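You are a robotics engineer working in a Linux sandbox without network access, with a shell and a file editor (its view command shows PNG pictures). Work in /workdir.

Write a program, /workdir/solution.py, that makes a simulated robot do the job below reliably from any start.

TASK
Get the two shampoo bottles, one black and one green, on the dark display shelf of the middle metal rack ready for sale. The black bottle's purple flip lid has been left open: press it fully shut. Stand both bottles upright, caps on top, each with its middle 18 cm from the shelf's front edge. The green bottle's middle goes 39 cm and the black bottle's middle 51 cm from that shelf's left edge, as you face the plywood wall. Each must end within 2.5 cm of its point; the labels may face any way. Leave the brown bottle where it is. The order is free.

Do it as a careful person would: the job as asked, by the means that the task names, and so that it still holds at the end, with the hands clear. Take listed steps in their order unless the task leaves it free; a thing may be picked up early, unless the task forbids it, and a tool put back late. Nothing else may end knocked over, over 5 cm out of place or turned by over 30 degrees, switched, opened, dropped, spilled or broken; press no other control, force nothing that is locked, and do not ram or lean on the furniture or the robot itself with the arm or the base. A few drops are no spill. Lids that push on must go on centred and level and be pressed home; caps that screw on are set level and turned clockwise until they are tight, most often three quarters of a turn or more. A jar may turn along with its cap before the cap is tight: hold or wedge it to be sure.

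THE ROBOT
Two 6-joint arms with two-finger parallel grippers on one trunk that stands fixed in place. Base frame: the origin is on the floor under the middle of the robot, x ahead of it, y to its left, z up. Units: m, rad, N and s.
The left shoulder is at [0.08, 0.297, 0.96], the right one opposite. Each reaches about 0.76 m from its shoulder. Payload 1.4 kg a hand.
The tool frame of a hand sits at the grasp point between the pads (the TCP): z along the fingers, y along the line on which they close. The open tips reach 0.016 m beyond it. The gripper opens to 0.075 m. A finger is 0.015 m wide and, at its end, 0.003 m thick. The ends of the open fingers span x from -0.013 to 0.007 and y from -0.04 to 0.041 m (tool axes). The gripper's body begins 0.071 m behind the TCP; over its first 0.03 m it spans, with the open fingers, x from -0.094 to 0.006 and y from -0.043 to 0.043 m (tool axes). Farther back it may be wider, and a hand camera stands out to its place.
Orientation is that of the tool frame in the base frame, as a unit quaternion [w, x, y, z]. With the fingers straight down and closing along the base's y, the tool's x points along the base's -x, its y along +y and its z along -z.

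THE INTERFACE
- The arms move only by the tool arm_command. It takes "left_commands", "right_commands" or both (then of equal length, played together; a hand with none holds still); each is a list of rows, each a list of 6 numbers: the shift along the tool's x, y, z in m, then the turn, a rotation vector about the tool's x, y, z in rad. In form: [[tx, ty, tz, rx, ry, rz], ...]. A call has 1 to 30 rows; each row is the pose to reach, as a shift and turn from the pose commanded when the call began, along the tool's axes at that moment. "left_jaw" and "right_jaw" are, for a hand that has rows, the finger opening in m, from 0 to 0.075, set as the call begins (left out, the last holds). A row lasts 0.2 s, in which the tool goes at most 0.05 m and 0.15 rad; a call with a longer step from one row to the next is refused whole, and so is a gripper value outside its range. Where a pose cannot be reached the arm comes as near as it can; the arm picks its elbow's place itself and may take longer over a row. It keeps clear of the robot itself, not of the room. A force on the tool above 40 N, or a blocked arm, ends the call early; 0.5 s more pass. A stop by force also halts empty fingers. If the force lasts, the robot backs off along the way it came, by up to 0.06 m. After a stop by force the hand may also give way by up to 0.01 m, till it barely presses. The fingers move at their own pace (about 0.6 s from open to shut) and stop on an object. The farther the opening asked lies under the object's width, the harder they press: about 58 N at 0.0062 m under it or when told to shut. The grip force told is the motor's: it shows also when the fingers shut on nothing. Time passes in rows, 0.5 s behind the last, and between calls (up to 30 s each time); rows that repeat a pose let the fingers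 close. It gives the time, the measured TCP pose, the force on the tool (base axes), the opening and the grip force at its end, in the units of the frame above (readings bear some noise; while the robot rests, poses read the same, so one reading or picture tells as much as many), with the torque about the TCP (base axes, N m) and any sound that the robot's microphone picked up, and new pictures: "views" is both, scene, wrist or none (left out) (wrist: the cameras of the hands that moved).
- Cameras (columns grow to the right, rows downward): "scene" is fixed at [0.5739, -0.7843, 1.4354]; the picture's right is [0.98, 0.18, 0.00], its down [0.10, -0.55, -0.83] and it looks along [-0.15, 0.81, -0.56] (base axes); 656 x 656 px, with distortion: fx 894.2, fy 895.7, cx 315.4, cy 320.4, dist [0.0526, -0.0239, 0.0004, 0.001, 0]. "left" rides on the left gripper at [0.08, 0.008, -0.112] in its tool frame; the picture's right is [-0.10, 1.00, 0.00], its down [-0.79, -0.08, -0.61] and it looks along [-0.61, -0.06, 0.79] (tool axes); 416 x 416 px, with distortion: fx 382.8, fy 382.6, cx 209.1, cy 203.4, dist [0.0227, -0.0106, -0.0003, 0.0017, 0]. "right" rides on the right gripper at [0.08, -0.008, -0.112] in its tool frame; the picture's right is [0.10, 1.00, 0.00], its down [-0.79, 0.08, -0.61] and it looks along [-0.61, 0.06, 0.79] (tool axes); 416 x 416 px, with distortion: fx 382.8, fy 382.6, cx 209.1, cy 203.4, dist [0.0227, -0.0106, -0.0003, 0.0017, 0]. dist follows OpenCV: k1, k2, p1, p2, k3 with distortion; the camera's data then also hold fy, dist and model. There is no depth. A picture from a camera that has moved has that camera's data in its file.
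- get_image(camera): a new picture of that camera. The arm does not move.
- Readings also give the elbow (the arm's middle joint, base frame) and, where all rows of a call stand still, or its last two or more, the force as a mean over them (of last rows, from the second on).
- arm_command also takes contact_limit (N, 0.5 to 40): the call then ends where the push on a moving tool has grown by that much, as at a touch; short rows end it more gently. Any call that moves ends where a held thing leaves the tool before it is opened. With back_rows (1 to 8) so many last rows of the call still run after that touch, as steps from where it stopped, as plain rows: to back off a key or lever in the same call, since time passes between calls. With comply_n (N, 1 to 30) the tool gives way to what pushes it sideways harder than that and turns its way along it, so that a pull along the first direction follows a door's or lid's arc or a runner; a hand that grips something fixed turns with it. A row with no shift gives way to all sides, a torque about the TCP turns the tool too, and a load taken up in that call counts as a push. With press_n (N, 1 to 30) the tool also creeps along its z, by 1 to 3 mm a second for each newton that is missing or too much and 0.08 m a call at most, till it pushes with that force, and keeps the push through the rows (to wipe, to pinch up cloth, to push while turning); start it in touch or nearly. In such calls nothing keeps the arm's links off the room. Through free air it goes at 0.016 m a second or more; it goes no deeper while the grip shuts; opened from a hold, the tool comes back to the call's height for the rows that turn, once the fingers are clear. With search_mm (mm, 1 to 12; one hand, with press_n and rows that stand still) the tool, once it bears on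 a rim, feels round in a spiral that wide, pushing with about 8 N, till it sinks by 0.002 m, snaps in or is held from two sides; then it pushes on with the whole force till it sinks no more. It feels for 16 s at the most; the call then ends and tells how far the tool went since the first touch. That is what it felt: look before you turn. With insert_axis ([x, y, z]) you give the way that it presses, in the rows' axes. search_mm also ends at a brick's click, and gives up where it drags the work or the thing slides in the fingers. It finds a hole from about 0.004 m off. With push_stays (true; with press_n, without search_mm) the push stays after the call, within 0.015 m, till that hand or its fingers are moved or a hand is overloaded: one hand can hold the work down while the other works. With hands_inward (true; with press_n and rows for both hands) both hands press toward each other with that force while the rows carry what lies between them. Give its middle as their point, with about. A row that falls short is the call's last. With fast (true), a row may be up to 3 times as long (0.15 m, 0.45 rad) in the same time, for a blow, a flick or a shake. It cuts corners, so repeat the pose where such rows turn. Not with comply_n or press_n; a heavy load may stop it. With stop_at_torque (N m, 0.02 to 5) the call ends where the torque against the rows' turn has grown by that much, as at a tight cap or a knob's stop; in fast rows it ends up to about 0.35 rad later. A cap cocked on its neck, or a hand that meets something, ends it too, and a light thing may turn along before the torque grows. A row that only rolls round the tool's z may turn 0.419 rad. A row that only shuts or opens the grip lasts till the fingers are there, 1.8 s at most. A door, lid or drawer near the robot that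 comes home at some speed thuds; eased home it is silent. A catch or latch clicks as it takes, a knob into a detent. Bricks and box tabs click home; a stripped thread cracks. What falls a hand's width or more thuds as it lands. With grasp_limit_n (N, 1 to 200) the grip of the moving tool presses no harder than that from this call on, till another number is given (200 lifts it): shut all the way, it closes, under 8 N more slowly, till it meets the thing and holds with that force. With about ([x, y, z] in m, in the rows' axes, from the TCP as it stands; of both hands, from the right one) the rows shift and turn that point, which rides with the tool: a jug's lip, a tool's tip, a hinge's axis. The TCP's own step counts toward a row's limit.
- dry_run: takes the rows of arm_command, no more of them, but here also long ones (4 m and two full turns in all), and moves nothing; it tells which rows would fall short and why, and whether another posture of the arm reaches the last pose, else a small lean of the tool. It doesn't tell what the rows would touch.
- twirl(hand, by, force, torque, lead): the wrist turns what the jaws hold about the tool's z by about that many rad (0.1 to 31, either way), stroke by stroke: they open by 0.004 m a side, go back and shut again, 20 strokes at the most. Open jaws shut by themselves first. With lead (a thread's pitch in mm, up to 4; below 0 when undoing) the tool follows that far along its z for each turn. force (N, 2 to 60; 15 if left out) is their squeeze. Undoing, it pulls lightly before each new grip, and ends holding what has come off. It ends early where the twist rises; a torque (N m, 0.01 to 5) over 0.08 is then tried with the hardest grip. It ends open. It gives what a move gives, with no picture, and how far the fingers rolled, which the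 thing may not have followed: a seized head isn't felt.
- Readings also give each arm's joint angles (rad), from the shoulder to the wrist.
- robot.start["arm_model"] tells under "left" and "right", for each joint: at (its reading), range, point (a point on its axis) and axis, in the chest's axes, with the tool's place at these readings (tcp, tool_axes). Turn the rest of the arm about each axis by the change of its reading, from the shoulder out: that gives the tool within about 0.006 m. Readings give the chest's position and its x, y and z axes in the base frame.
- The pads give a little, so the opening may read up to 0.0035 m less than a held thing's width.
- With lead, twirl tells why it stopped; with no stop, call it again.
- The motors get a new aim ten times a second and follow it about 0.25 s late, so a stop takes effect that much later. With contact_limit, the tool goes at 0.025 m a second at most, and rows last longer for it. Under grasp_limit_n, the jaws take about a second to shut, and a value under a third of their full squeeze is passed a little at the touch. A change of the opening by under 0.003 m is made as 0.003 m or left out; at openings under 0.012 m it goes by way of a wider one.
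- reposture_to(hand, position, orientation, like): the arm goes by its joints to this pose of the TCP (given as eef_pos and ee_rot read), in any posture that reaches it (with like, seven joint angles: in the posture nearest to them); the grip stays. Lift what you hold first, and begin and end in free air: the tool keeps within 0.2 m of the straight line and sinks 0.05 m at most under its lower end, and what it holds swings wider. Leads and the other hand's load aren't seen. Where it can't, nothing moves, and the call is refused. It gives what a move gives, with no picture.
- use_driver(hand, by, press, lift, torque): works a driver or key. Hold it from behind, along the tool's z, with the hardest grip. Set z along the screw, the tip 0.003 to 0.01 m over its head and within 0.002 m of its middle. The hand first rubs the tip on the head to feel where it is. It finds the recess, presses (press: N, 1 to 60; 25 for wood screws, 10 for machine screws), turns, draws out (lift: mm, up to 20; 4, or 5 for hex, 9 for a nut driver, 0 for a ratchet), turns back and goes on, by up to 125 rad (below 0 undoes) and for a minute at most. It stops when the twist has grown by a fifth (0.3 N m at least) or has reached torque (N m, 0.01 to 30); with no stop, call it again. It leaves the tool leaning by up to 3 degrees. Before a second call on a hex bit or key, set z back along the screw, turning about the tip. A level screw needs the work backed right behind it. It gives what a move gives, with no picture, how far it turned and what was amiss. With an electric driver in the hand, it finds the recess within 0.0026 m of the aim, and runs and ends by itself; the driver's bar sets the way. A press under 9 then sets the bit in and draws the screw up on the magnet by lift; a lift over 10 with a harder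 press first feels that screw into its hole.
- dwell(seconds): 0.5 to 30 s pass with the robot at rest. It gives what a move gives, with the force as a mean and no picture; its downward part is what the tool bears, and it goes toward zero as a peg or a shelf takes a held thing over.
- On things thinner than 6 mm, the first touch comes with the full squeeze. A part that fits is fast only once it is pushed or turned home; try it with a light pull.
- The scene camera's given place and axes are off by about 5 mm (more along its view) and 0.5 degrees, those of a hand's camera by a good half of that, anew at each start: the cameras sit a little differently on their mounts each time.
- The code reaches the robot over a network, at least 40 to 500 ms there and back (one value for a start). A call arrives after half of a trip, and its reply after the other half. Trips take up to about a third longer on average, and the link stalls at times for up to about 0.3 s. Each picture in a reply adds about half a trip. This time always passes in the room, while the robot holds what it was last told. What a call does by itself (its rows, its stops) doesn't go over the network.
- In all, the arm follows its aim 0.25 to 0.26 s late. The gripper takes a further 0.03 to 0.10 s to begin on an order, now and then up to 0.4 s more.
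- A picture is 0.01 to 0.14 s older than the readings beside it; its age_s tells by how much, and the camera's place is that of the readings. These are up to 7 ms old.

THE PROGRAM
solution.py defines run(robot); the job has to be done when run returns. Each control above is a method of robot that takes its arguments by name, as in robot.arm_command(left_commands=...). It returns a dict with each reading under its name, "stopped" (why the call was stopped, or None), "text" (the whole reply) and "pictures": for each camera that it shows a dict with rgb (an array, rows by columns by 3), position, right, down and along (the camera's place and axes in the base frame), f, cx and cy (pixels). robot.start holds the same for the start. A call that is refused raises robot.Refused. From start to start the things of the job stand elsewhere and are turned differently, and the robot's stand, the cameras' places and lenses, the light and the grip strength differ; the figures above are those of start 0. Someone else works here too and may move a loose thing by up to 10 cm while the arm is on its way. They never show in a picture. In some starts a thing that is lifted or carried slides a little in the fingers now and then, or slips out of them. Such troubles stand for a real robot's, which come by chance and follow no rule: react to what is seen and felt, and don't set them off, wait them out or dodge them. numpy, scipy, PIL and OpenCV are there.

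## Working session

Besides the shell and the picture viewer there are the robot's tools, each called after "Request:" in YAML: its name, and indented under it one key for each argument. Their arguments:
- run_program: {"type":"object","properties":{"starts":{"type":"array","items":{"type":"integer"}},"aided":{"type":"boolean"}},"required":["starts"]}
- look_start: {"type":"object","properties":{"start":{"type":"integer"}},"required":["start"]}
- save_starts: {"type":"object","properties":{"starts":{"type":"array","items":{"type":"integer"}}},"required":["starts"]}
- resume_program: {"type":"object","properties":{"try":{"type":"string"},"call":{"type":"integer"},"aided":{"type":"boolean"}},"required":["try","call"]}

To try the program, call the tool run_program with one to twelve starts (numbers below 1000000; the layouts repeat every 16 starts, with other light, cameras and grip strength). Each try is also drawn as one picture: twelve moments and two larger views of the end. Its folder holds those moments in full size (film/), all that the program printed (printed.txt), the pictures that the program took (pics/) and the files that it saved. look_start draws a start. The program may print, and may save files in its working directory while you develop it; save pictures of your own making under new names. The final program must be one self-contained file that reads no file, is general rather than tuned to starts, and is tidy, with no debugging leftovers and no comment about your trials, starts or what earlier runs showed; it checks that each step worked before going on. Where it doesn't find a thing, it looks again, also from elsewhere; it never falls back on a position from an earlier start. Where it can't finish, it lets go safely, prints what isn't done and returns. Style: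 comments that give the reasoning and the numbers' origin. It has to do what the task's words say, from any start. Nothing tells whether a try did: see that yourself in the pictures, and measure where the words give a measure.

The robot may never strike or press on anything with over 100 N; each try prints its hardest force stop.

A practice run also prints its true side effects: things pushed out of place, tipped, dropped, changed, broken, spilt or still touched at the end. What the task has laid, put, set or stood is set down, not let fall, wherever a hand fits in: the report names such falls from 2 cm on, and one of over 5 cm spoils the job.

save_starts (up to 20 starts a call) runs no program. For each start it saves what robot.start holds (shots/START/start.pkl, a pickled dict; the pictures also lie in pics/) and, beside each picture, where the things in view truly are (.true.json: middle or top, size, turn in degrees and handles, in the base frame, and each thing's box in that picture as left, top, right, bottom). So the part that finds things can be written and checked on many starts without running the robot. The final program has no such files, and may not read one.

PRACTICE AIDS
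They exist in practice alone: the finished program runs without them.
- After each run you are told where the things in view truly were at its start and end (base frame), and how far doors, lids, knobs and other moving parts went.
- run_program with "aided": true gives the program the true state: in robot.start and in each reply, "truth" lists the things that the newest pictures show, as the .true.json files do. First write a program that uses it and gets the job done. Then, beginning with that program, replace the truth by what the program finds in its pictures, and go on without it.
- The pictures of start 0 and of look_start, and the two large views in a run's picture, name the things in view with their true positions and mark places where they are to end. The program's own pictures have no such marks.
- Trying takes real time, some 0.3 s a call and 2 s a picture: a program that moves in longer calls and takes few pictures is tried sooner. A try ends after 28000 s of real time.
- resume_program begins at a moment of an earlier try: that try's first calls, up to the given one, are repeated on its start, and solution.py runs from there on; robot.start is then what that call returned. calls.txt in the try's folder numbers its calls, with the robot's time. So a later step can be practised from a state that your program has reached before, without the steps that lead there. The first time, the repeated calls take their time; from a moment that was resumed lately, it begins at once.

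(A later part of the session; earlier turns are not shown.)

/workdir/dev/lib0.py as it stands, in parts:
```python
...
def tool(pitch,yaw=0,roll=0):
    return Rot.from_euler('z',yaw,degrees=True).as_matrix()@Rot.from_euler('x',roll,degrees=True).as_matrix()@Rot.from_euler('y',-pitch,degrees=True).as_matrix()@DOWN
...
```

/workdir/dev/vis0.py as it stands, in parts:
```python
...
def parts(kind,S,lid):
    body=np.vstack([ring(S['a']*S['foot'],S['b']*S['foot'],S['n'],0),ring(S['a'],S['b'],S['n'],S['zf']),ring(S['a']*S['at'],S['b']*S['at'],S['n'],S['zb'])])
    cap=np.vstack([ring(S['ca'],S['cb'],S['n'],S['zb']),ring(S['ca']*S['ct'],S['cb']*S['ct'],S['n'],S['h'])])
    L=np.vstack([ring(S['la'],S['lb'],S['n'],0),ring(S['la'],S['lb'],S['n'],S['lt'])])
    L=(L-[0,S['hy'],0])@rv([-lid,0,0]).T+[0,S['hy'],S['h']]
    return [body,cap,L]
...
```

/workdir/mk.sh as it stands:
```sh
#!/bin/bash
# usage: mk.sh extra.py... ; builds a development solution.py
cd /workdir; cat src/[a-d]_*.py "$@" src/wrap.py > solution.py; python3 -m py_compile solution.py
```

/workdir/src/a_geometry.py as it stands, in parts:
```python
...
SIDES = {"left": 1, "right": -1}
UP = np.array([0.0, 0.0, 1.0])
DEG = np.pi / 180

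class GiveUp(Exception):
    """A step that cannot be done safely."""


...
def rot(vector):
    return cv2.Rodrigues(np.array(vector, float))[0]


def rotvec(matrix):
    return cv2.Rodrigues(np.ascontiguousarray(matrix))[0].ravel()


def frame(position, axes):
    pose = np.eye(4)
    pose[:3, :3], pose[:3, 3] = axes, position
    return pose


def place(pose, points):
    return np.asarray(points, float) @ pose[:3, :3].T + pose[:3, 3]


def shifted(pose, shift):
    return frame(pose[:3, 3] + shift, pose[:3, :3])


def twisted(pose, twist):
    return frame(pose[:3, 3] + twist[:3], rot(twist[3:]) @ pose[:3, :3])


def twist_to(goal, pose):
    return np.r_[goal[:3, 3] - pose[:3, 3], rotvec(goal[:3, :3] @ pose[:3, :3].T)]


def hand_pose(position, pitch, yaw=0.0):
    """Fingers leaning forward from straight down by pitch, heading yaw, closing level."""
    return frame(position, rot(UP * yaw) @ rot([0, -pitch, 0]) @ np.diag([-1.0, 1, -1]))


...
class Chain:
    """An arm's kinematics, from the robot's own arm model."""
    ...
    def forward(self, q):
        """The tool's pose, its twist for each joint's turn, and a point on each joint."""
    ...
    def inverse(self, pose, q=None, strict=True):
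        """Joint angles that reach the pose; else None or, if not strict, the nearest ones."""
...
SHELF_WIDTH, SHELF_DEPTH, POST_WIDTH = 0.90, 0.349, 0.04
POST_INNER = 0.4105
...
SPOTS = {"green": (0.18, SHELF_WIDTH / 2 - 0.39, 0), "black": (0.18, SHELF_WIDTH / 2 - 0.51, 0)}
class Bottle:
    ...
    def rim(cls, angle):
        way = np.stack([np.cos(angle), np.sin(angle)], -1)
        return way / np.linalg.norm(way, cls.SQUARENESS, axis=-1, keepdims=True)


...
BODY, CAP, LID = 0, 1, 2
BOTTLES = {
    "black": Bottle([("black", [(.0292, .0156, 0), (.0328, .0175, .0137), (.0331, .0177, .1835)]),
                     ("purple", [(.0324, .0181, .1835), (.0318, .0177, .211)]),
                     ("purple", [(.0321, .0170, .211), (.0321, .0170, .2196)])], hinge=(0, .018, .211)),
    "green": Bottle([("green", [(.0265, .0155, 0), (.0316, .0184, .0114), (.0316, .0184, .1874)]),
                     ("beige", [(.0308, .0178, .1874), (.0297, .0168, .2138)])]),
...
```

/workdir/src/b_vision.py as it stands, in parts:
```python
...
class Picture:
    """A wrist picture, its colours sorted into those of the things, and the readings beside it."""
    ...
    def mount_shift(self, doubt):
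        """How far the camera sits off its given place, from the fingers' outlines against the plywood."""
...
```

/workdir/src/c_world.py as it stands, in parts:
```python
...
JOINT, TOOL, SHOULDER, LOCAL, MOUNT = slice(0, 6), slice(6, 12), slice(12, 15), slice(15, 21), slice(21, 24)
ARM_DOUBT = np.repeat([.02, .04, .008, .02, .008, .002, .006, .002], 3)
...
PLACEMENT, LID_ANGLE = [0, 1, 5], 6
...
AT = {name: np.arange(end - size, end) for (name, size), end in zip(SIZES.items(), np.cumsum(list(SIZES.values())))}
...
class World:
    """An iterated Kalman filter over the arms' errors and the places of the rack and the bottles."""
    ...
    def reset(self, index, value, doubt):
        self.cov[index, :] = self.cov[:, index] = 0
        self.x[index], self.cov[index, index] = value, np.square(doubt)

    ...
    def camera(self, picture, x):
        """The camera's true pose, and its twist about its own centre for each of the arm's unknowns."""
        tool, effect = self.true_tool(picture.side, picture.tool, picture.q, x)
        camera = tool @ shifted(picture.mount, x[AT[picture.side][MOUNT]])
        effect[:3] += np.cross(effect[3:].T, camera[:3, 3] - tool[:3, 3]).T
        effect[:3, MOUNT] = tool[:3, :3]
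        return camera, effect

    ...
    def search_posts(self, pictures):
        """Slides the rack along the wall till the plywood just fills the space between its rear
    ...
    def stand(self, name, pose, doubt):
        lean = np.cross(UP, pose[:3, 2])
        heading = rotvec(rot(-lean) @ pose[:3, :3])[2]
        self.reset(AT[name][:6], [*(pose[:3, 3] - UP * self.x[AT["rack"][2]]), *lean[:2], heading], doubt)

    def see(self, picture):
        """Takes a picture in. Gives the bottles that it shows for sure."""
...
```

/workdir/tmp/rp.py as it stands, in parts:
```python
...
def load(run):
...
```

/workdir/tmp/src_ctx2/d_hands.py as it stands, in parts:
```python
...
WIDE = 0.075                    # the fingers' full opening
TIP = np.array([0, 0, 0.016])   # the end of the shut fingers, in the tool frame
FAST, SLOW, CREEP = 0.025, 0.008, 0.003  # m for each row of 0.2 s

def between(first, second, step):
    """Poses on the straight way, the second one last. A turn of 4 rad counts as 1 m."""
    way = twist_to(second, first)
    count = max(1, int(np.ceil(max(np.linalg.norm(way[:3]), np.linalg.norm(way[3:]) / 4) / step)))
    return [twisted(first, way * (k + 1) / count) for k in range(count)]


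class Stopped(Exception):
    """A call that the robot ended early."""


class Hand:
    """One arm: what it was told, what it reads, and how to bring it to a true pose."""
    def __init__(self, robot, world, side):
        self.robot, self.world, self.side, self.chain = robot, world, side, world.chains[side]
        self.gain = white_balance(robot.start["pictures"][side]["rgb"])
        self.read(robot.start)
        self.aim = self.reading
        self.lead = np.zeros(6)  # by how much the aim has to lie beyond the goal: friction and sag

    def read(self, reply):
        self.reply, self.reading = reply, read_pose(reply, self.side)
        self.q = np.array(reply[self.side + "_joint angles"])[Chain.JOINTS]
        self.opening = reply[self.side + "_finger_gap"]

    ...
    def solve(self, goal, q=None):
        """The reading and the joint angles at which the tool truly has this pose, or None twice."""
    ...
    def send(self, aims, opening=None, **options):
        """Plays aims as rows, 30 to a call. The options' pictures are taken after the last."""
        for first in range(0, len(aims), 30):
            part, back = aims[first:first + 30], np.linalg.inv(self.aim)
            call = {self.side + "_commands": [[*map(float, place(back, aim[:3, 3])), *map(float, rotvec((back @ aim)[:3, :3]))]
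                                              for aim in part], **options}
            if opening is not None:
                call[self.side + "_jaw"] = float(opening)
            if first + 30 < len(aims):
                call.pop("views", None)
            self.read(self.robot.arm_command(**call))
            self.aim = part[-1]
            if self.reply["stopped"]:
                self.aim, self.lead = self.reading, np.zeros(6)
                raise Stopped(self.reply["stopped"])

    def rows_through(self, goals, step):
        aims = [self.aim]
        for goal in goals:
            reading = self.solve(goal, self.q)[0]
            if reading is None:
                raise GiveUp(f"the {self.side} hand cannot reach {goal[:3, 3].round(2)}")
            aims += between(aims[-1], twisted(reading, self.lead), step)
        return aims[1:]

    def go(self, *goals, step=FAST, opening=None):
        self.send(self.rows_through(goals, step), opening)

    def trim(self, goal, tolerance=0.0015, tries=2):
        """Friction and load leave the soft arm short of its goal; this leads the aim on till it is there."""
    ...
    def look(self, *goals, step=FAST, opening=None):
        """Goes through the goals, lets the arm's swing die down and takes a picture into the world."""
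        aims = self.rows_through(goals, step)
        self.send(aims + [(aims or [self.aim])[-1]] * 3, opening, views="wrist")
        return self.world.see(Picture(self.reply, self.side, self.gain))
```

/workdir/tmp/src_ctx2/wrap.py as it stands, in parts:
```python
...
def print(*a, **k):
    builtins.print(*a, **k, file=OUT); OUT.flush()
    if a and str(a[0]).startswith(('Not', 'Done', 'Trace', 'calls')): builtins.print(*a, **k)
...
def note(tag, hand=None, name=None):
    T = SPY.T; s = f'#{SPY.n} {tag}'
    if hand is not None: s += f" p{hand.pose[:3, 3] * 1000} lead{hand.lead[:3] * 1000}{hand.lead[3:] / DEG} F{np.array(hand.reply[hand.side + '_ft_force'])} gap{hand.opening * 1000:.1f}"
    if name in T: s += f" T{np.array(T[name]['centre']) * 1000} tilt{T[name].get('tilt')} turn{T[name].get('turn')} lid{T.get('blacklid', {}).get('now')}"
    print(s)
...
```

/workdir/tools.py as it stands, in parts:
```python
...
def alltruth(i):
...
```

```bash
cd /workdir && python3 - <<'E'
p='src/d_hands.py'; s=open(p).read()
s=s.replace('''TIP = np.array([0, 0, 0.016])   # the end of the shut fingers, in the tool frame
''','''TIP = np.array([.002, 0, .016])  # the end of the shut fingers, in the tool frame
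STIFFNESS = np.array([80, 80, 80, 10, 10, 10.0])  # N m/rad, from how far each joint gives under a push
''')
s=s.replace('''class Stopped(Exception):
    """A call that the robot ended early."""


''','''''')
s=s.replace('''            if self.reply["stopped"]:
                self.aim, self.lead = self.reading, np.zeros(6)
                raise Stopped(self.reply["stopped"])
''','''            if self.reply["stopped"]:
                self.relax()
                raise Setback(f"the {self.side} arm was stopped: {self.reply['stopped']}", self.reading)
''') if 0 else s.replace('''                self.aim, self.lead = self.reading, np.zeros(6)
                raise Stopped(self.reply["stopped"])
''','''                self.aim, self.lead = self.reading, np.zeros(6)
                raise Setback(f"the {self.side} arm was stopped: {self.reply['stopped']}")
''')
s=s.replace('''raise GiveUp(f"the {self.side} hand cannot''','''raise Setback(f"the {self.side} hand cannot''')
s=s.replace('''        self.aim = self.reading
        self.lead''','''        self.aim, self.picture = self.reading, None
        self.lead''')
s=s.replace('''        return self.world.see(Picture(self.reply, self.side, self.gain))
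''','''        first, self.picture = self.picture is None, Picture(self.reply, self.side, self.gain)
        if first:
            self.world.reset(AT[self.side][MOUNT], *self.picture.mount_shift(ARM_DOUBT[MOUNT]))
        return self.world.see(self.picture)

    def give(self, force, point=(0, 0, 0)):
        """By what twist the aim has to lead for the soft joints to push with this force at a point of the tool."""
        pose, jacobian, _ = self.chain.forward(self.q)
        torques = jacobian.T @ np.r_[force, np.cross(pose[:3, :3] @ point, force)]
        return twist_to(self.chain.forward(self.q + torques / STIFFNESS)[0], pose)

    def set_fingers(self, opening, **options):
        self.send([self.aim] * 6, opening, **options)
''')
open(p,'w').write(s)
p='src/a_geometry.py'; s=open(p).read()
s=s.replace('''class GiveUp(Exception):
    """A step that cannot be done safely."""
''','''class Setback(Exception):
    """A step that did not go as planned, and has to be planned anew."""
''')
open(p,'w').write(s)
E
cat > src/e_plans.py <<'E'


# ---------------------------------------------------------------------------- keeping clear

def box_points(low, high, step):
    """Points on a box's faces, at most a step apart."""
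    grid = np.stack(np.meshgrid(*(np.linspace(a, b, 2 + int((b - a) / step)) for a, b in zip(low, high))), -1).reshape(-1, 3)
    return grid[((grid == low) | (grid == high)).any(1)]


# The hand in its tool frame, from its data and from pictures. A finger is a wedge: for each
# level z, how far it reaches along -x and how thick it is. Then body, motors and camera.
FINGER_POINTS = np.unique(np.vstack([box_points((reach, 0, z), (.007, thickness, z), .012) for z, reach, thickness in (
    (.016, -.007, .0035), (.003, -.016, .0055), (-.010, -.028, .008), (-.026, -.047, .0145),
    (-.040, -.080, .020), (-.055, -.094, .022))]), axis=0)
HAND_POINTS = np.vstack([box_points((-.094, -.043, -.101), (.006, .043, -.071), .018),
                         box_points((-.075, -.032, -.25), (-.011, .032, -.11), .05),
                         box_points((-.13, -.032, -.23), (-.08, .032, -.165), .05),
                         box_points((.03, -.018, -.125), (.09, .018, -.10), .02)])
ROOM = 0.02  # a gap that is wide enough, whatever the arm's error


def hand_points(opening):
    finger = FINGER_POINTS + (0, opening / 2, 0)
    return np.vstack([finger, finger * (1, -1, 1), HAND_POINTS])


def gap(poses, points, boxes):
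    """The least distance from the points, at any of the poses, to boxes (pose, low, high, radius
    of the upright edges). Below 0 they are inside one."""
    points, least = np.vstack([place(pose, points) for pose in poses]), np.inf
    for pose, low, high, radius in boxes:
        local = (points - pose[:3, 3]) @ pose[:3, :3]
        out = np.maximum(low - local, local - high)
        flat = out[:, :2] + radius
        side = np.hypot(*np.maximum(flat, 0).T) + np.minimum(flat.max(1), 0) - radius
        least = min(least, np.min(np.hypot(np.maximum(side, 0), np.maximum(out[:, 2], 0))
                                  + np.minimum(np.maximum(side, out[:, 2]), 0)))
    return least


def along(poses, step=0.015):
    return poses[:1] + [pose for ends in zip(poses, poses[1:]) for pose in between(*ends, step)]


def raised(pose, height):
    return shifted(pose, UP * max(0, height - pose[2, 3]))


def upright(position, heading):
    return frame(position, rot(UP * heading))


def heading_of(pose):
    return np.arctan2(pose[1, 0], pose[0, 0])


class Planner:
    """Finds grips and ways that the arms reach and that keep clear of everything."""
    # The heights of the TCP over a bottle's foot: on the body under the cap, or across the cap's rim.
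    GRIP_HEIGHTS = (0.168, 0.186)
    CARRY_HEIGHT = 0.012  # low, so that a bottle that slips out lands on its foot
    RUN_IN = 0.09         # this far from its grip the fingers are clear of the bottle

    def __init__(self, world, hands):
        self.world, self.hands = world, hands

    def furniture(self, hand):
        """The rack's sides and wall, the robot's own table, and the other hand."""
        rack, other = self.world.pose("rack"), next(each for each in self.hands.values() if each is not hand)
        return [(rack, (-.01, POST_INNER - .005, -1), (1, 1, 1), 0), (rack, (-.01, -1, -1), (1, .005 - POST_INNER, 1), 0),
                (rack, (SHELF_DEPTH - .005, -1, -1), (1, 1, 1), 0), (np.eye(4), (-1, -1, 0), (.16, 1, .92), 0),
                (other.pose, (-.14, -.07, -.26), (.09, .07, .02), 0)]

    def bottles(self, but=None):
        return [(self.world.pose(name, part), points.min(0), points.max(0), 0.016)
                for name in self.world.found - {but} for part, points in enumerate(BOTTLES[name].parts)]

    def reaches(self, hand, poses):
        """Whether the arm gets to all poses with travel to spare, its forearm clear of the posts."""
        q, links = None, []
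        for pose in poses:
            q = hand.solve(pose, q)[1]
            # The last third of a radian of the elbow adds no reach, and the aim has to lead by 2 cm.
            if q is None or np.min(np.abs(q[:, None] - hand.chain.range)) < 0.06 or q[2] < 0.6:
                return False
            joints = hand.chain.forward(q)[2]
            links += [*np.linspace(joints[2], joints[3], 6), joints[4]]
        return gap([np.eye(4)], links, self.furniture(hand)[:3]) > 0.06

    def way(self, hand, goal, opening):
        """The corners of the empty hand's way to the goal: straight if there is room, else over the bottles."""
        start, points = hand.pose, hand_points(max(opening, hand.opening))
        boxes = self.furniture(hand) + self.bottles()
        ways = [[start, goal]] + [[start, shifted(raised(start, height), (-back, 0, 0)), raised(goal, height), goal]
                                  for back in (0, 0.05) for height in (0.88, 0.93, 0.98)]
        enough = min(1.5 * ROOM, gap([start, goal], points, boxes) - 0.002)
        rooms = [min(enough, gap(along(way), points, boxes)) for way in ways]
        for k in np.argsort(np.negative(rooms), kind="stable"):
            if rooms[k] > min(0.003, enough - 0.002) and gap([goal], points, boxes) > 0 and self.reaches(hand, along(ways[k], 0.08)[1:]):
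                return ways[k][1:]
        raise Setback(f"the {hand.side} hand has no clear way to {goal[:3, 3].round(2)}")

    def run_in(self, hand, tool):
        """The roomiest way into a grip, which is also one out of it: the room, the opening, the way back."""
        boxes, level = self.furniture(hand) + self.bottles(), np.cross(UP, tool[:3, 1])
        level *= -np.sign(level @ tool[:3, 2])
        options = []
        for opening, slope in itertools.product((WIDE, 0.06, 0.05), (40, 65, 90, 10)):
            back = self.RUN_IN * (level * np.cos(slope * DEG) + UP * np.sin(slope * DEG))
            room = gap(along([shifted(tool, back), tool]), hand_points(opening), boxes)
            options.append((min(room, 0.011), opening, back))
            if room >= 0.011 and self.reaches(hand, [shifted(tool, back)]):
                return options[-1]
        return next((option for option in sorted(options, key=lambda option: -option[0])
                     if self.reaches(hand, [shifted(tool, option[2])])), (-1, None, None))

    def carry(self, hand, name, grip, spot):
        """The best way on which to carry a bottle, held at the tool pose grip of its own frame, to a spot:
        its room, and the bottle's poses at its corners. The bottle may turn on its way."""
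        now, rack = self.world.pose(name), self.world.pose("rack")
        height = UP * (rack[2, 3] + self.CARRY_HEIGHT)
        start, heading = upright(now[:3, 3] * (1, 1, 0) + height, heading_of(now)), heading_of(now)
        spot = spot * (1, 1, 0) + height
        boxes = self.furniture(hand) + self.bottles(but=name)
        points = np.vstack([BOTTLES[name].parts[BODY][::2], place(grip, hand_points(2 * BOTTLES[name].half[1]))])
        enough = min(1.5 * ROOM, gap([start], points, boxes) - 0.002)
        detours = sorted((place(rack, (x, y, self.CARRY_HEIGHT)) for x in np.arange(.04, .3, .04) for y in np.arange(-.32, .33, .04)),
                         key=lambda via: np.linalg.norm(via - start[:3, 3]) + np.linalg.norm(via - spot))[:30]
        best = -1, None
        for turn in (0, 15, -15, 30, -30, 45, -45, 60, -60):
            end = upright(spot, heading + turn * DEG)
            if gap([end], points, boxes) <= max(best[0], 0) or not self.reaches(hand, [end @ grip]):
                continue
            for way in itertools.chain([[start, end]], ([start, upright(via, heading + share * turn * DEG), end]
                                                        for via in detours for share in (0, 1)[:1 + bool(turn)])):
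                room = min(enough, gap(along(way), points, boxes))
                if room > best[0] + 0.001 and self.reaches(hand, [pose @ grip for pose in along(way, 0.08)]):
                    best = room, way
                    if room == enough:
                        return best
        return best

    def move(self, name, spot):
        """The hand, the grip, the opening and the run-in with which a bottle gets to a spot, or None."""
        bottle, options = self.world.pose(name), []
        for (side, hand), turn, pitch, height in itertools.product(self.hands.items(), (0, np.pi), (50, 42, 57, 30, 15), self.GRIP_HEIGHTS):
            grip = hand_pose((0, 0, height), pitch * DEG, turn)
            if self.reaches(hand, [bottle @ grip]):
                room, opening, back = self.run_in(hand, bottle @ grip)
                # Room counts most; then the nearer arm, the low grip, and a pitch that reaches far.
                cost = (-1000 * room - 5 * SIDES[side] * (bottle[1, 3] + spot[1]) + 50 * height + abs(pitch - 50) / 20)
                if room > 0.003:
                    options.append((cost, hand, grip, opening, back))
        for _, hand, grip, opening, back in sorted(options, key=lambda option: option[0]):
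            if self.carry(hand, name, grip, spot)[0] > 0.006:
                return hand, grip, opening, back
        return None
E
cat > src/f_job.py <<'E'


# ---------------------------------------------------------------------------- the job

class Job:
    ON_SPOT = 0.012  # half of what the task allows, the rest being left to the pictures' error
    WEIGHT = 3.0     # N, about that of a full bottle
    SQUEEZE = 30     # N: ample for that weight, and no harm to a plastic bottle

    def __init__(self, robot):
        self.world = World({side: Chain(robot.start, side) for side in SIDES})
        self.hands = {side: Hand(robot, self.world, side) for side in SIDES}
        self.plan = Planner(self.world, self.hands)
        self.lid_shut = False

    # -- looking

    def look_from(self, hand, goal, opening=WIDE):
        return hand.look(*self.plan.way(hand, goal, opening), opening=opening)

    def survey(self):
        """Finds the rack and the bottles from just before the robot, where the hands are clear of any rack."""
        world, pictures = self.world, []
        world.reset(AT["black"][[LID_ANGLE]], 80 * DEG, 0.5)
        for hand in self.hands.values():
            hand.go(frame((0.24, hand.pose[1, 3], 1.0), hand.pose[:3, :3]), opening=WIDE)
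        for (pitch, inward), (side, sign) in itertools.product(((38, 0), (14, 0), (12, 28)), SIDES.items()):
            self.hands[side].look(hand_pose((0.24, sign * 0.2, 0.98), pitch * DEG, -sign * inward * DEG))
            pictures.append(self.hands[side].picture)
        world.search_posts(pictures)
        for inward in (3, 12, 22):
            for count, (side, sign) in zip(world.rack_points[1:], SIDES.items()):
                if count < 25:
                    post = place(world.pose("rack"), (SHELF_DEPTH, sign * POST_INNER, 0))
                    bearing = np.arctan2(post[1] - sign * 0.2, post[0] - 0.12)
                    self.look_from(self.hands[side], hand_pose((0.23, sign * 0.2, 0.98), 32 * DEG, bearing - sign * inward * DEG))
        if world.rack_points[0] < 60 or min(world.rack_points[1:]) < 15:
            raise Setback("the rack's rear edge and posts were not found")

    def park(self, hand):
        """Takes a hand out of the rack, to where it overlooks the shelf and leaves the other one room."""
        position = np.array([0.21, SIDES[hand.side] * 0.28, 1.0])
        middle = place(self.world.pose("rack"), (0.12, 0, 0)) - position
        hand.lead = np.zeros(6)
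        return self.look_from(hand, hand_pose(position, 14 * DEG, 0.8 * np.arctan2(middle[1], middle[0])))

    def sight(self, hand, name, place_before):
        """Checks with a new picture that a bottle still stands where the step was planned for."""
        if name not in hand.look() or np.linalg.norm(self.world.pose(name)[:2, 3] - place_before[:2, 3]) > 0.015:
            raise Setback(f"the {name} bottle is not where it was")

    # -- the lid

    def lid_hand(self):
        """The hand, and its axes in the bottle's frame, that get at the lid from most nearly above."""
        bottle = self.world.pose("black")
        for pitch, side, turn in itertools.product((12, 19, 26, 33), sorted(SIDES, key=lambda side: -SIDES[side] * bottle[1, 3]), (0, np.pi)):
            hand, axes = self.hands[side], hand_pose(0, pitch * DEG, turn)[:3, :3]
            poses = [bottle @ frame((0, y, z) - axes @ TIP, axes) for y, z in ((.045, .28), (.045, .235), (-.01, .2))]
            if self.plan.reaches(hand, poses) and gap(along(poses[:2]), hand_points(0), self.plan.furniture(hand) + self.plan.bottles("black")) > 0.008:
                return hand, axes
        raise Setback("no hand gets at the lid")

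    def shut_lid(self):
        world, lid = self.world, AT["black"][[LID_ANGLE]]
        hand, axes = self.lid_hand()
        before = world.pose("black")

        def tip_at(y, z, x=0.0):
            return world.pose("black") @ frame((x, y, z) - axes @ TIP, axes)

        self.look_from(hand, tip_at(.01, .29, -.08 * np.sign(axes[0, 2])), 0)
        note('lid view', hand, 'black')
        if world.x[lid] > 25 * DEG:
            hand.go(*self.plan.way(hand, tip_at(.045, .27), 0))
            hand.go(tip_at(.045, .24), step=SLOW)
            self.sight(hand, "black", before)
            hand.trim(tip_at(.045, .239))
            note('prefold', hand, 'black')
            hand.go(tip_at(.022, .239), tip_at(.012, .239), step=CREEP)
            world.reset(lid, 55 * DEG, 0.5)
            self.sight(hand, "black", before)
            note('fold1', hand, 'black')
            hand.go(tip_at(0, .235), tip_at(-.010, .229), step=CREEP)
            world.reset(lid, 15 * DEG, 0.2)
        else:
            hand.go(*self.plan.way(hand, tip_at(-.010, .26), 0))
            hand.go(tip_at(-.010, .232), step=SLOW)
        self.sight(hand, "black", before)
        hand.trim(tip_at(-.010, .229))
        note('fold2', hand, 'black')
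        hand.go(tip_at(-.010, .221), step=CREEP)
        rest = hand.aim
        for force in range(6, 38, 3):
            hand.send(between(hand.aim, twisted(rest, hand.give(-UP * force, TIP)), 0.005))
            note(f'press{force}', hand, 'black')
            if "click" in (hand.reply.get("heard") or ""):
                self.lid_shut = True
                break
        hand.send(between(hand.aim, rest, SLOW))
        hand.go(tip_at(-.010, .26), step=SLOW)
        world.reset(lid, 3 * DEG, 0.1)
        self.sight(hand, "black", before)
        self.park(hand)

    # -- the bottles

    def spot(self, name):
        return place(self.world.pose("rack"), SPOTS[name])

    def miss(self, name):
        return np.linalg.norm((self.world.pose(name)[:3, 3] - self.spot(name))[:2])

    def pick(self, name, hand, grip, opening, back):
        world, before = self.world, self.world.pose(name)

        def goal(share):
            return shifted(world.pose(name) @ grip, back * share)

        hand.go(*self.plan.way(hand, goal(1), opening), opening=opening)
        for share in (1, 0.5, 0):
            hand.go(goal(share), step=SLOW)
            self.sight(hand, name, before)
            note(f'in{share} {goal(share)[:3,3]*1000}', hand, name)
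            hand.trim(goal(share))
            note('  trimmed', hand)
        hand.set_fingers(0, grasp_limit_n=self.SQUEEZE)
        note('shut', hand, name)
        if abs(hand.opening - 2 * BOTTLES[name].half[1]) > 0.006:
            raise Setback(f"the fingers did not shut on the {name} bottle")
        # The flat pads have centred the bottle and turned it to themselves.
        inner = np.linalg.inv(hand.pose) @ world.pose(name)
        inner = frame(inner[:3, 3] * (1, 0, 1), rot([0, rotvec(inner[:3, :3] @ grip[:3, :3])[1], 0]) @ grip[:3, :3].T)
        world.held = hand.side, name, inner

    def held_at(self, pose):
        """The tool's pose that gives the held bottle this one."""
        return pose @ np.linalg.inv(self.world.held[2])

    def move(self, name, spot, hand, grip, opening, back):
        world = self.world
        self.pick(name, hand, grip, opening, back)
        room, way = self.plan.carry(hand, name, np.linalg.inv(world.held[2]), spot)
        unloaded = hand.lead
        hand.lead = hand.lead + hand.give(UP * self.WEIGHT)
        hand.go(self.held_at(way[0]), step=CREEP)
        note(f'lift {self.held_at(way[0])[:3,3]*1000}', hand)
        hand.trim(self.held_at(way[0]), 0.003, 3)
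        hand.look()
        note(f'lifted room {room*1000:.0f} n{len(way)} {world.held[2][:3,3]*1000} {world.x[AT[name][2]]*1000:.1f} {world.x[AT[name][3:5]]/DEG}', hand, name)
        for pose in along(way, 0.07)[1:]:
            hand.go(self.held_at(pose), step=SLOW)
            note(f'carry {self.held_at(pose)[:3,3]*1000}', hand)
            hand.trim(self.held_at(pose), 0.005, 1)
        hand.look()
        hand.trim(self.held_at(way[-1]), 0.003)
        note(f'there {world.held[2][:3,3]*1000} {world.x[AT[name][2]]*1000:.1f} {world.x[AT[name][3:5]]/DEG}', hand, name)
        down = shifted(way[-1], -UP * self.plan.CARRY_HEIGHT)
        hand.go(self.held_at(down), step=CREEP)
        note('down', hand)
        hand.lead = unloaded
        hand.go(self.held_at(shifted(down, -UP * 0.003)), step=CREEP)
        hand.look()
        note(f'unloaded {self.held_at(down)[:3,3]*1000} {world.x[AT[name][2]]*1000:.1f} {world.x[AT[name][3:5]]/DEG}', hand, name)
        standing = hand.pose @ world.held[2]
        world.stand(name, upright([*standing[:2, 3], world.pose("rack")[2, 3]], heading_of(standing)), [.005, .005, 1e-4, 1e-4, 1e-4, .05])
        world.held = None
        room, opening, back = self.plan.run_in(hand, hand.pose)
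        hand.set_fingers(opening)
        note(f'open {room*1000:.0f} {opening} {back*1000}', hand)
        hand.look(shifted(hand.pose, back), step=SLOW)
        note('out', hand, name)
        self.park(hand)


def run(robot):
    job = Job(robot)
    job.survey()
    for hand in job.hands.values():
        job.park(hand)
    job.shut_lid()
    for name in ("black", "green"):
        t = time.time(); plan = job.plan.move(name, job.spot(name))
        print('PLAN', name, plan and (plan[0].side, plan[1][2, 3] * 1000, round(np.arccos(-plan[1][2, 2]) / DEG), plan[2], plan[3] * 1000), round(time.time() - t, 1))
        job.move(name, job.spot(name), *plan)
    print('Done', job.miss('black'), job.miss('green'), job.lid_shut)
E
sed -i 's/src\/\[a-d\]_/src\/[a-f]_/' mk.sh && ./mk.sh && cat > tmp/p1.py <<'E'
import sys; sys.path.insert(0,'/workdir/tmp')
from rp import *
class R: pass
for i in range(16):
    r=R(); r.start=tools.load(i); T=tools.alltruth(i); J=Job(r); W=J.world
    o=np.array(T['shelf']['top'])+[-.178,.001,0] if 'shelf' in T else None
    if o is None: print(i,'no shelf'); continue
    W.x[AT['rack']]=[*o,0]
    for n in BOTTLES:
        if n in T: W.x[AT[n][:2]]=T[n]['centre'][:2]; W.found.add(n); W.known.add(n)
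    for s,h in J.hands.items():
        h.reading=hand_pose([.21,SIDES[s]*.28,1.],14*DEG,-SIDES[s]*.5); h.q=h.chain.inverse(h.reading)
    W.x[AT['black'][6]]=80*DEG
    h,ax=J.lid_hand(); s=f'{i} lid {h.side[0]}{np.arccos(-ax[2,2])/DEG:.0f}'; W.x[AT['black'][6]]=0
    for n in ('black','green'):
        t=time.time(); plan=J.plan.move(n,J.spot(n))
        if plan is None: s+=f' | {n} NONE'; continue
        h,grip,op,back=plan; room,way=J.plan.carry(h,n,grip,J.spot(n)); r0=J.plan.run_in(h,W.pose(n)@grip)[0]
        wy=J.plan.way(h,shifted(W.pose(n)@grip,back),op)
        W.x[AT[n][:2]]=J.spot(n)[:2]; W.x[AT[n][5]]=heading_of(way[-1]); r1=J.plan.run_in(h,W.pose(n)@grip)
        s+=f' | {n} {h.side[0]} h{grip[2,3]} p{np.arccos(-grip[2,2])/DEG:.0f} o{op} up{back[2]*1000:.0f} in{r0*1000:.0f} w{len(wy)} c{room*1000:.0f}/{len(way)} y{heading_of(way[-1])/DEG:.0f} out{r1[0]*1000:.0f} {time.time()-t:.1f}s'
    print(s)
E
python3 tmp/p1.py
```

```text
0 lid l12 | black l h0.168 p50 o0.075 up58 in11 w1 c30/2 y0 out11 0.6s | green l h0.168 p50 o0.075 up58 in11 w1 c30/2 y0 out11 0.6s
1 lid r12 | black r h0.168 p50 o0.075 up58 in11 w3 c30/2 y0 out11 0.6s | green l h0.168 p50 o0.075 up58 in11 w3 c30/2 y0 out11 0.6s
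2 lid r19 | black r h0.168 p50 o0.075 up58 in11 w1 c30/2 y0 out11 0.5s | green l h0.168 p50 o0.075 up58 in11 w3 c30/2 y0 out11 0.7s
3 lid r12 | black r h0.168 p50 o0.075 up58 in11 w3 c30/2 y0 out11 0.5s | green l h0.168 p50 o0.075 up58 in11 w3 c26/2 y15 out11 2.0s
4 lid r12 | black r h0.168 p50 o0.075 up58 in11 w1 c30/2 y0 out11 0.5s | green l h0.168 p50 o0.075 up58 in11 w3 c30/2 y0 out11 0.6s
5 lid r26 | black NONE | green NONE
6 lid l12 | black r h0.168 p50 o0.075 up58 in11 w3 c30/2 y0 out11 0.5s | green l h0.168 p50 o0.075 up58 in11 w3 c30/2 y0 out11 0.6s
7 lid r12 | black r h0.168 p50 o0.06 up58 in11 w3 c23/2 y0 out11 0.7s | green l h0.168 p50 o0.075 up58 in11 w3 c30/2 y15 out11 0.8s
8 lid l12 | black r h0.168 p50 o0.075 up58 in11 w3 c24/2 y0 out11 0.6s | green l h0.168 p50 o0.075 up58 in11 w3 c30/2 y0 out11 0.6s
9 lid r19 | black r h0.168 p50 o0.075 up58 in11 w1 c30/2 y0 out11 0.6s | green l h0.168 p50 o0.075 up58 in11 w1 c30/2 y0 out11 0.6s
10 lid r12 | black r h0.168 p50 o0.075 up58 in11 w3 c30/2 y0 out11 0.6s | green r h0.168 p50 o0.075 up82 in11 w3 c30/2 y0 out11 0.6s
11 lid l19 | black r h0.168 p50 o0.075 up58 in11 w1 c30/2 y0 out11 0.5s | green l h0.168 p50 o0.075 up58 in11 w1 c30/2 y0 out11 0.6s
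12 lid l12 | black r h0.168 p50 o0.075 up58 in11 w3 c30/2 y0 out11 0.6s | green l h0.168 p50 o0.075 up58 in11 w3 c30/2 y0 out11 0.6s
13 lid r12 | black r h0.168 p50 o0.075 up58 in11 w3 c30/2 y0 out11 0.8s | green l h0.168 p50 o0.075 up58 in11 w3 c30/2 y0 out11 0.8s
14 lid r26 | black r h0.168 p50 o0.075 up58 in11 w1 c30/2 y0 out11 0.5s | green l h0.168 p50 o0.075 up58 in11 w3 c30/2 y0 out11 0.6s
15 lid r12 | black r h0.168 p50 o0.075 up58 in11 w3 c30/2 y0 out11 0.5s | green l h0.168 p50 o0.075 up58 in11 w3 c30/2 y0 out11 0.5s
```

```bash
cd /workdir && python3 - <<'E'
p='src/e_plans.py'; s=open(p).read()
a=s.index('def gap('); b=s.index('def raised(')
s=s[:a]+'''def gaps(poses, points, boxes):
    """For each pose the least distance from its points to boxes (pose, low, high, radius of the
    upright edges). Below 0 they are inside one."""
    points, least = np.vstack([place(pose, points) for pose in poses]), np.inf
    for pose, low, high, radius in boxes:
        local = (points - pose[:3, 3]) @ pose[:3, :3]
        out = np.maximum(low - local, local - high)
        flat = out[:, :2] + radius
        side = np.hypot(*np.maximum(flat, 0).T) + np.minimum(flat.max(1), 0) - radius
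        least = np.minimum(least, np.hypot(np.maximum(side, 0), np.maximum(out[:, 2], 0))
                           + np.minimum(np.maximum(side, out[:, 2]), 0))
    return least.reshape(len(poses), -1).min(1)


def along(corners, step=0.015):
    return corners[:1] + [pose for ends in zip(corners, corners[1:]) for pose in between(*ends, step)]


def pinch(corners, points, boxes):
    """By how much a way is narrower than ROOM or, near a tight end, than that end. It is
    infinite where the way all but touches something."""
    poses = along(corners)
    gap, far = gaps(poses, points, boxes), 0.003 * np.arange(len(poses))
    if gap.min() < min(0.004, gap[0] - 0.002):
        return np.inf
    return max(0, np.max(np.min([np.full(len(gap), ROOM), gap[0] + far, gap[-1] + far[::-1]], 0) - gap) - 0.002)


'''+s[b:]
s=s.replace('''ROOM = 0.02  #''','''ROOM = 0.03  #''')
s=s.replace('''gap([np.eye(4)], links, self.furniture(hand)[:3]) > 0.06''','''gaps([np.eye(4)], links, self.furniture(hand)[:3])[0] > 0.06''')
a=s.index('        enough = min(1.5 * ROOM, gap([start, goal]'); b=s.index('        raise Setback(f"the {hand.side} hand has no clear')
s=s[:a]+'''        for narrow, way in sorted(((pinch(way, points, boxes), way) for way in ways), key=lambda option: option[0]):
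            if narrow < np.inf and self.reaches(hand, along(way, 0.08)[1:]):
                return way[1:]
'''+s[b:]
s=s.replace('''room = gap(along([shifted(tool, back), tool]), hand_points(opening), boxes)''','''room = gaps(along([shifted(tool, back), tool]), hand_points(opening), boxes).min()''')
s=s.replace('(WIDE, 0.06, 0.05)','(WIDE, 0.06, 0.052, 0.046)').replace('GRIP_HEIGHTS = (0.168, 0.186)','GRIP_HEIGHTS = (0.168, 0.186, 0.198)')
s=s.replace('''on the body under the cap, or across the cap's rim.''','''on the body or, where the fingers' thick
    # roots would meet a neighbour, higher up on the cap.''')
a=s.index('        enough = min(1.5 * ROOM, gap([start]'); b=s.index('    def move(self')
s=s[:a]+'''        detours = sorted((place(rack, (x, y, self.CARRY_HEIGHT)) for x in np.arange(.04, .3, .05) for y in np.arange(-.3, .33, .05)),
                         key=lambda via: np.linalg.norm(via - start[:3, 3]) + np.linalg.norm(via - spot))[:24]
        best = np.inf, None
        for turn in np.array([0, 15, -15, 30, -30, 45, -45, 60, -60]) * DEG:
            end = upright(spot, heading + turn)
            tight = max(0, 0.015 - gaps([end], points, boxes)[0])  # the fingers have to open there
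            if tight > min(best[0], 0.01) or not self.reaches(hand, [end @ grip]):
                continue
            for way in [[start, end]] + [[start, upright(via, heading + turn / 2), end] for via in detours]:
                narrow = tight + pinch(way, points, boxes)
                if narrow < best[0] - 0.002 and self.reaches(hand, [pose @ grip for pose in along(way, 0.08)]):
                    best = narrow, way
                if best[0] < 0.002:
                    return best[1]
        return best[1]

'''+s[b:]
s=s.replace('''to a spot:
        its room, and the bottle's poses at its corners. The bottle may turn on its way."""''','''to a spot:
        the bottle's poses at its corners, or None. The bottle may turn on its way."""''')
s=s.replace('''if self.carry(hand, name, grip, spot)[0] > 0.006:''','''if self.carry(hand, name, grip, spot):''').replace('if room > 0.003:','if room > 0.001:')
open(p,'w').write(s)
p='src/f_job.py'; s=open(p).read()
s=s.replace('''gap(along(poses[:2]), hand_points(0), self.plan.furniture(hand) + self.plan.bottles("black")) > 0.008''','''gaps(poses[:2], hand_points(0), self.plan.furniture(hand) + self.plan.bottles("black")).min() > 0.008''')
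s=s.replace('room, way = self.plan.carry','way = self.plan.carry').replace('lifted room {room*1000:.0f} n','lifted n')
open(p,'w').write(s)
p='tmp/p1.py'; s=open(p).read()
s=s.replace('room,way=J.plan.carry','way=J.plan.carry').replace('c{room*1000:.0f}/','c')
open(p,'w').write(s)
E
python3 tmp/p1.py | sed -n '4p;6p;8p;9p;11p'; ./mk.sh
```

```text
3 lid r12 | black r h0.168 p50 o0.075 up58 in11 w3 c2 y0 out11 0.8s | green l h0.168 p50 o0.075 up58 in11 w3 c2 y0 out11 0.8s
5 lid r26 | black r h0.198 p50 o0.046 up58 in5 w1 c2 y0 out11 1.7s | green r h0.168 p50 o0.075 up58 in11 w1 c2 y0 out11 0.8s
7 lid r12 | black r h0.168 p50 o0.06 up58 in11 w3 c2 y0 out11 1.0s | green l h0.168 p50 o0.075 up58 in11 w3 c2 y0 out11 0.8s
8 lid l12 | black r h0.168 p50 o0.075 up58 in11 w3 c2 y0 out11 0.8s | green l h0.168 p50 o0.075 up58 in11 w3 c2 y0 out11 0.8s
10 lid r12 | black r h0.168 p50 o0.075 up58 in11 w3 c2 y0 out11 0.9s | green r h0.168 p50 o0.075 up82 in11 w3 c2 y0 out11 0.8s
```

Request:
run_program:
  starts: [13]
  aided: true

```text
start 13: the program ran to its end; ended at 207 s after 96 calls; force stops 0; side effects: none; picture: runs/012_start13/film.png
truly, at the start (base frame, m): flip lid middle [0.442, -0.1, 0.83], turned to 80.0 degrees (shut 0.0, open 165.0); shampoo bottle middle [0.442, -0.119, 0.705], turned 0.0 degrees; middle rack display shelf top [0.578, -0.101, 0.6], turned -90.0 degrees; shampoo bottle middle [0.434, 0.125, 0.703], turned 0.0 degrees; flip lid middle [0.434, 0.125, 0.81], turned to -0.0 degrees (shut 0.0, open 165.0); conditioner bottle middle [0.603, 0.239, 0.706], turned -86.0 degrees
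truly, at the end (base frame, m): flip lid middle [0.596, -0.156, 0.815], turned to -0.0 degrees (shut 0.0, open 165.0); shampoo bottle middle [0.596, -0.155, 0.705], turned 0.0 degrees; middle rack display shelf top [0.578, -0.101, 0.6], turned -90.0 degrees; shampoo bottle middle [0.585, -0.038, 0.703], turned 1.0 degrees
truly, parts that move: flip lid turns from 0 (shut) to 165 (open) degrees: 80 at the start, -0 to 80 on the way, 0 at the end; flip lid turns from 0 (shut) to 165 (open) degrees: -0 at the start, -0 to -0 on the way, -0 at the end; flip lid turns from 0 (shut) to 165 (open) degrees: 0 at the start, 0 to 0 on the way, 0 at the end; flip lid turns from 0 (shut) to 165 (open) degrees: 5.4 at the start, 5.4 to 5.5 on the way, 5.5 at the end; flip lid turns from 0 (shut) to 165 (open) degrees: 0 at the start, 0 to 0 on the way, 0 at the end; flip lid turns from 0 (shut) to 165 (open) degrees: 0 at the start, 0 to 0 on the way, 0 at the end; flip lid turns from 0 (shut) to 165 (open) degrees: 0 at the start, 0 to 0 on the way, 0 at the end; flip lid turns from 0 (shut) to 165 (open) degrees: 0 at the start, 0 to 0 on the way, 0 at the end
Done 0.014909812548288312 0.00413103824671586 True
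calls 96 pictures 32 real 175
```

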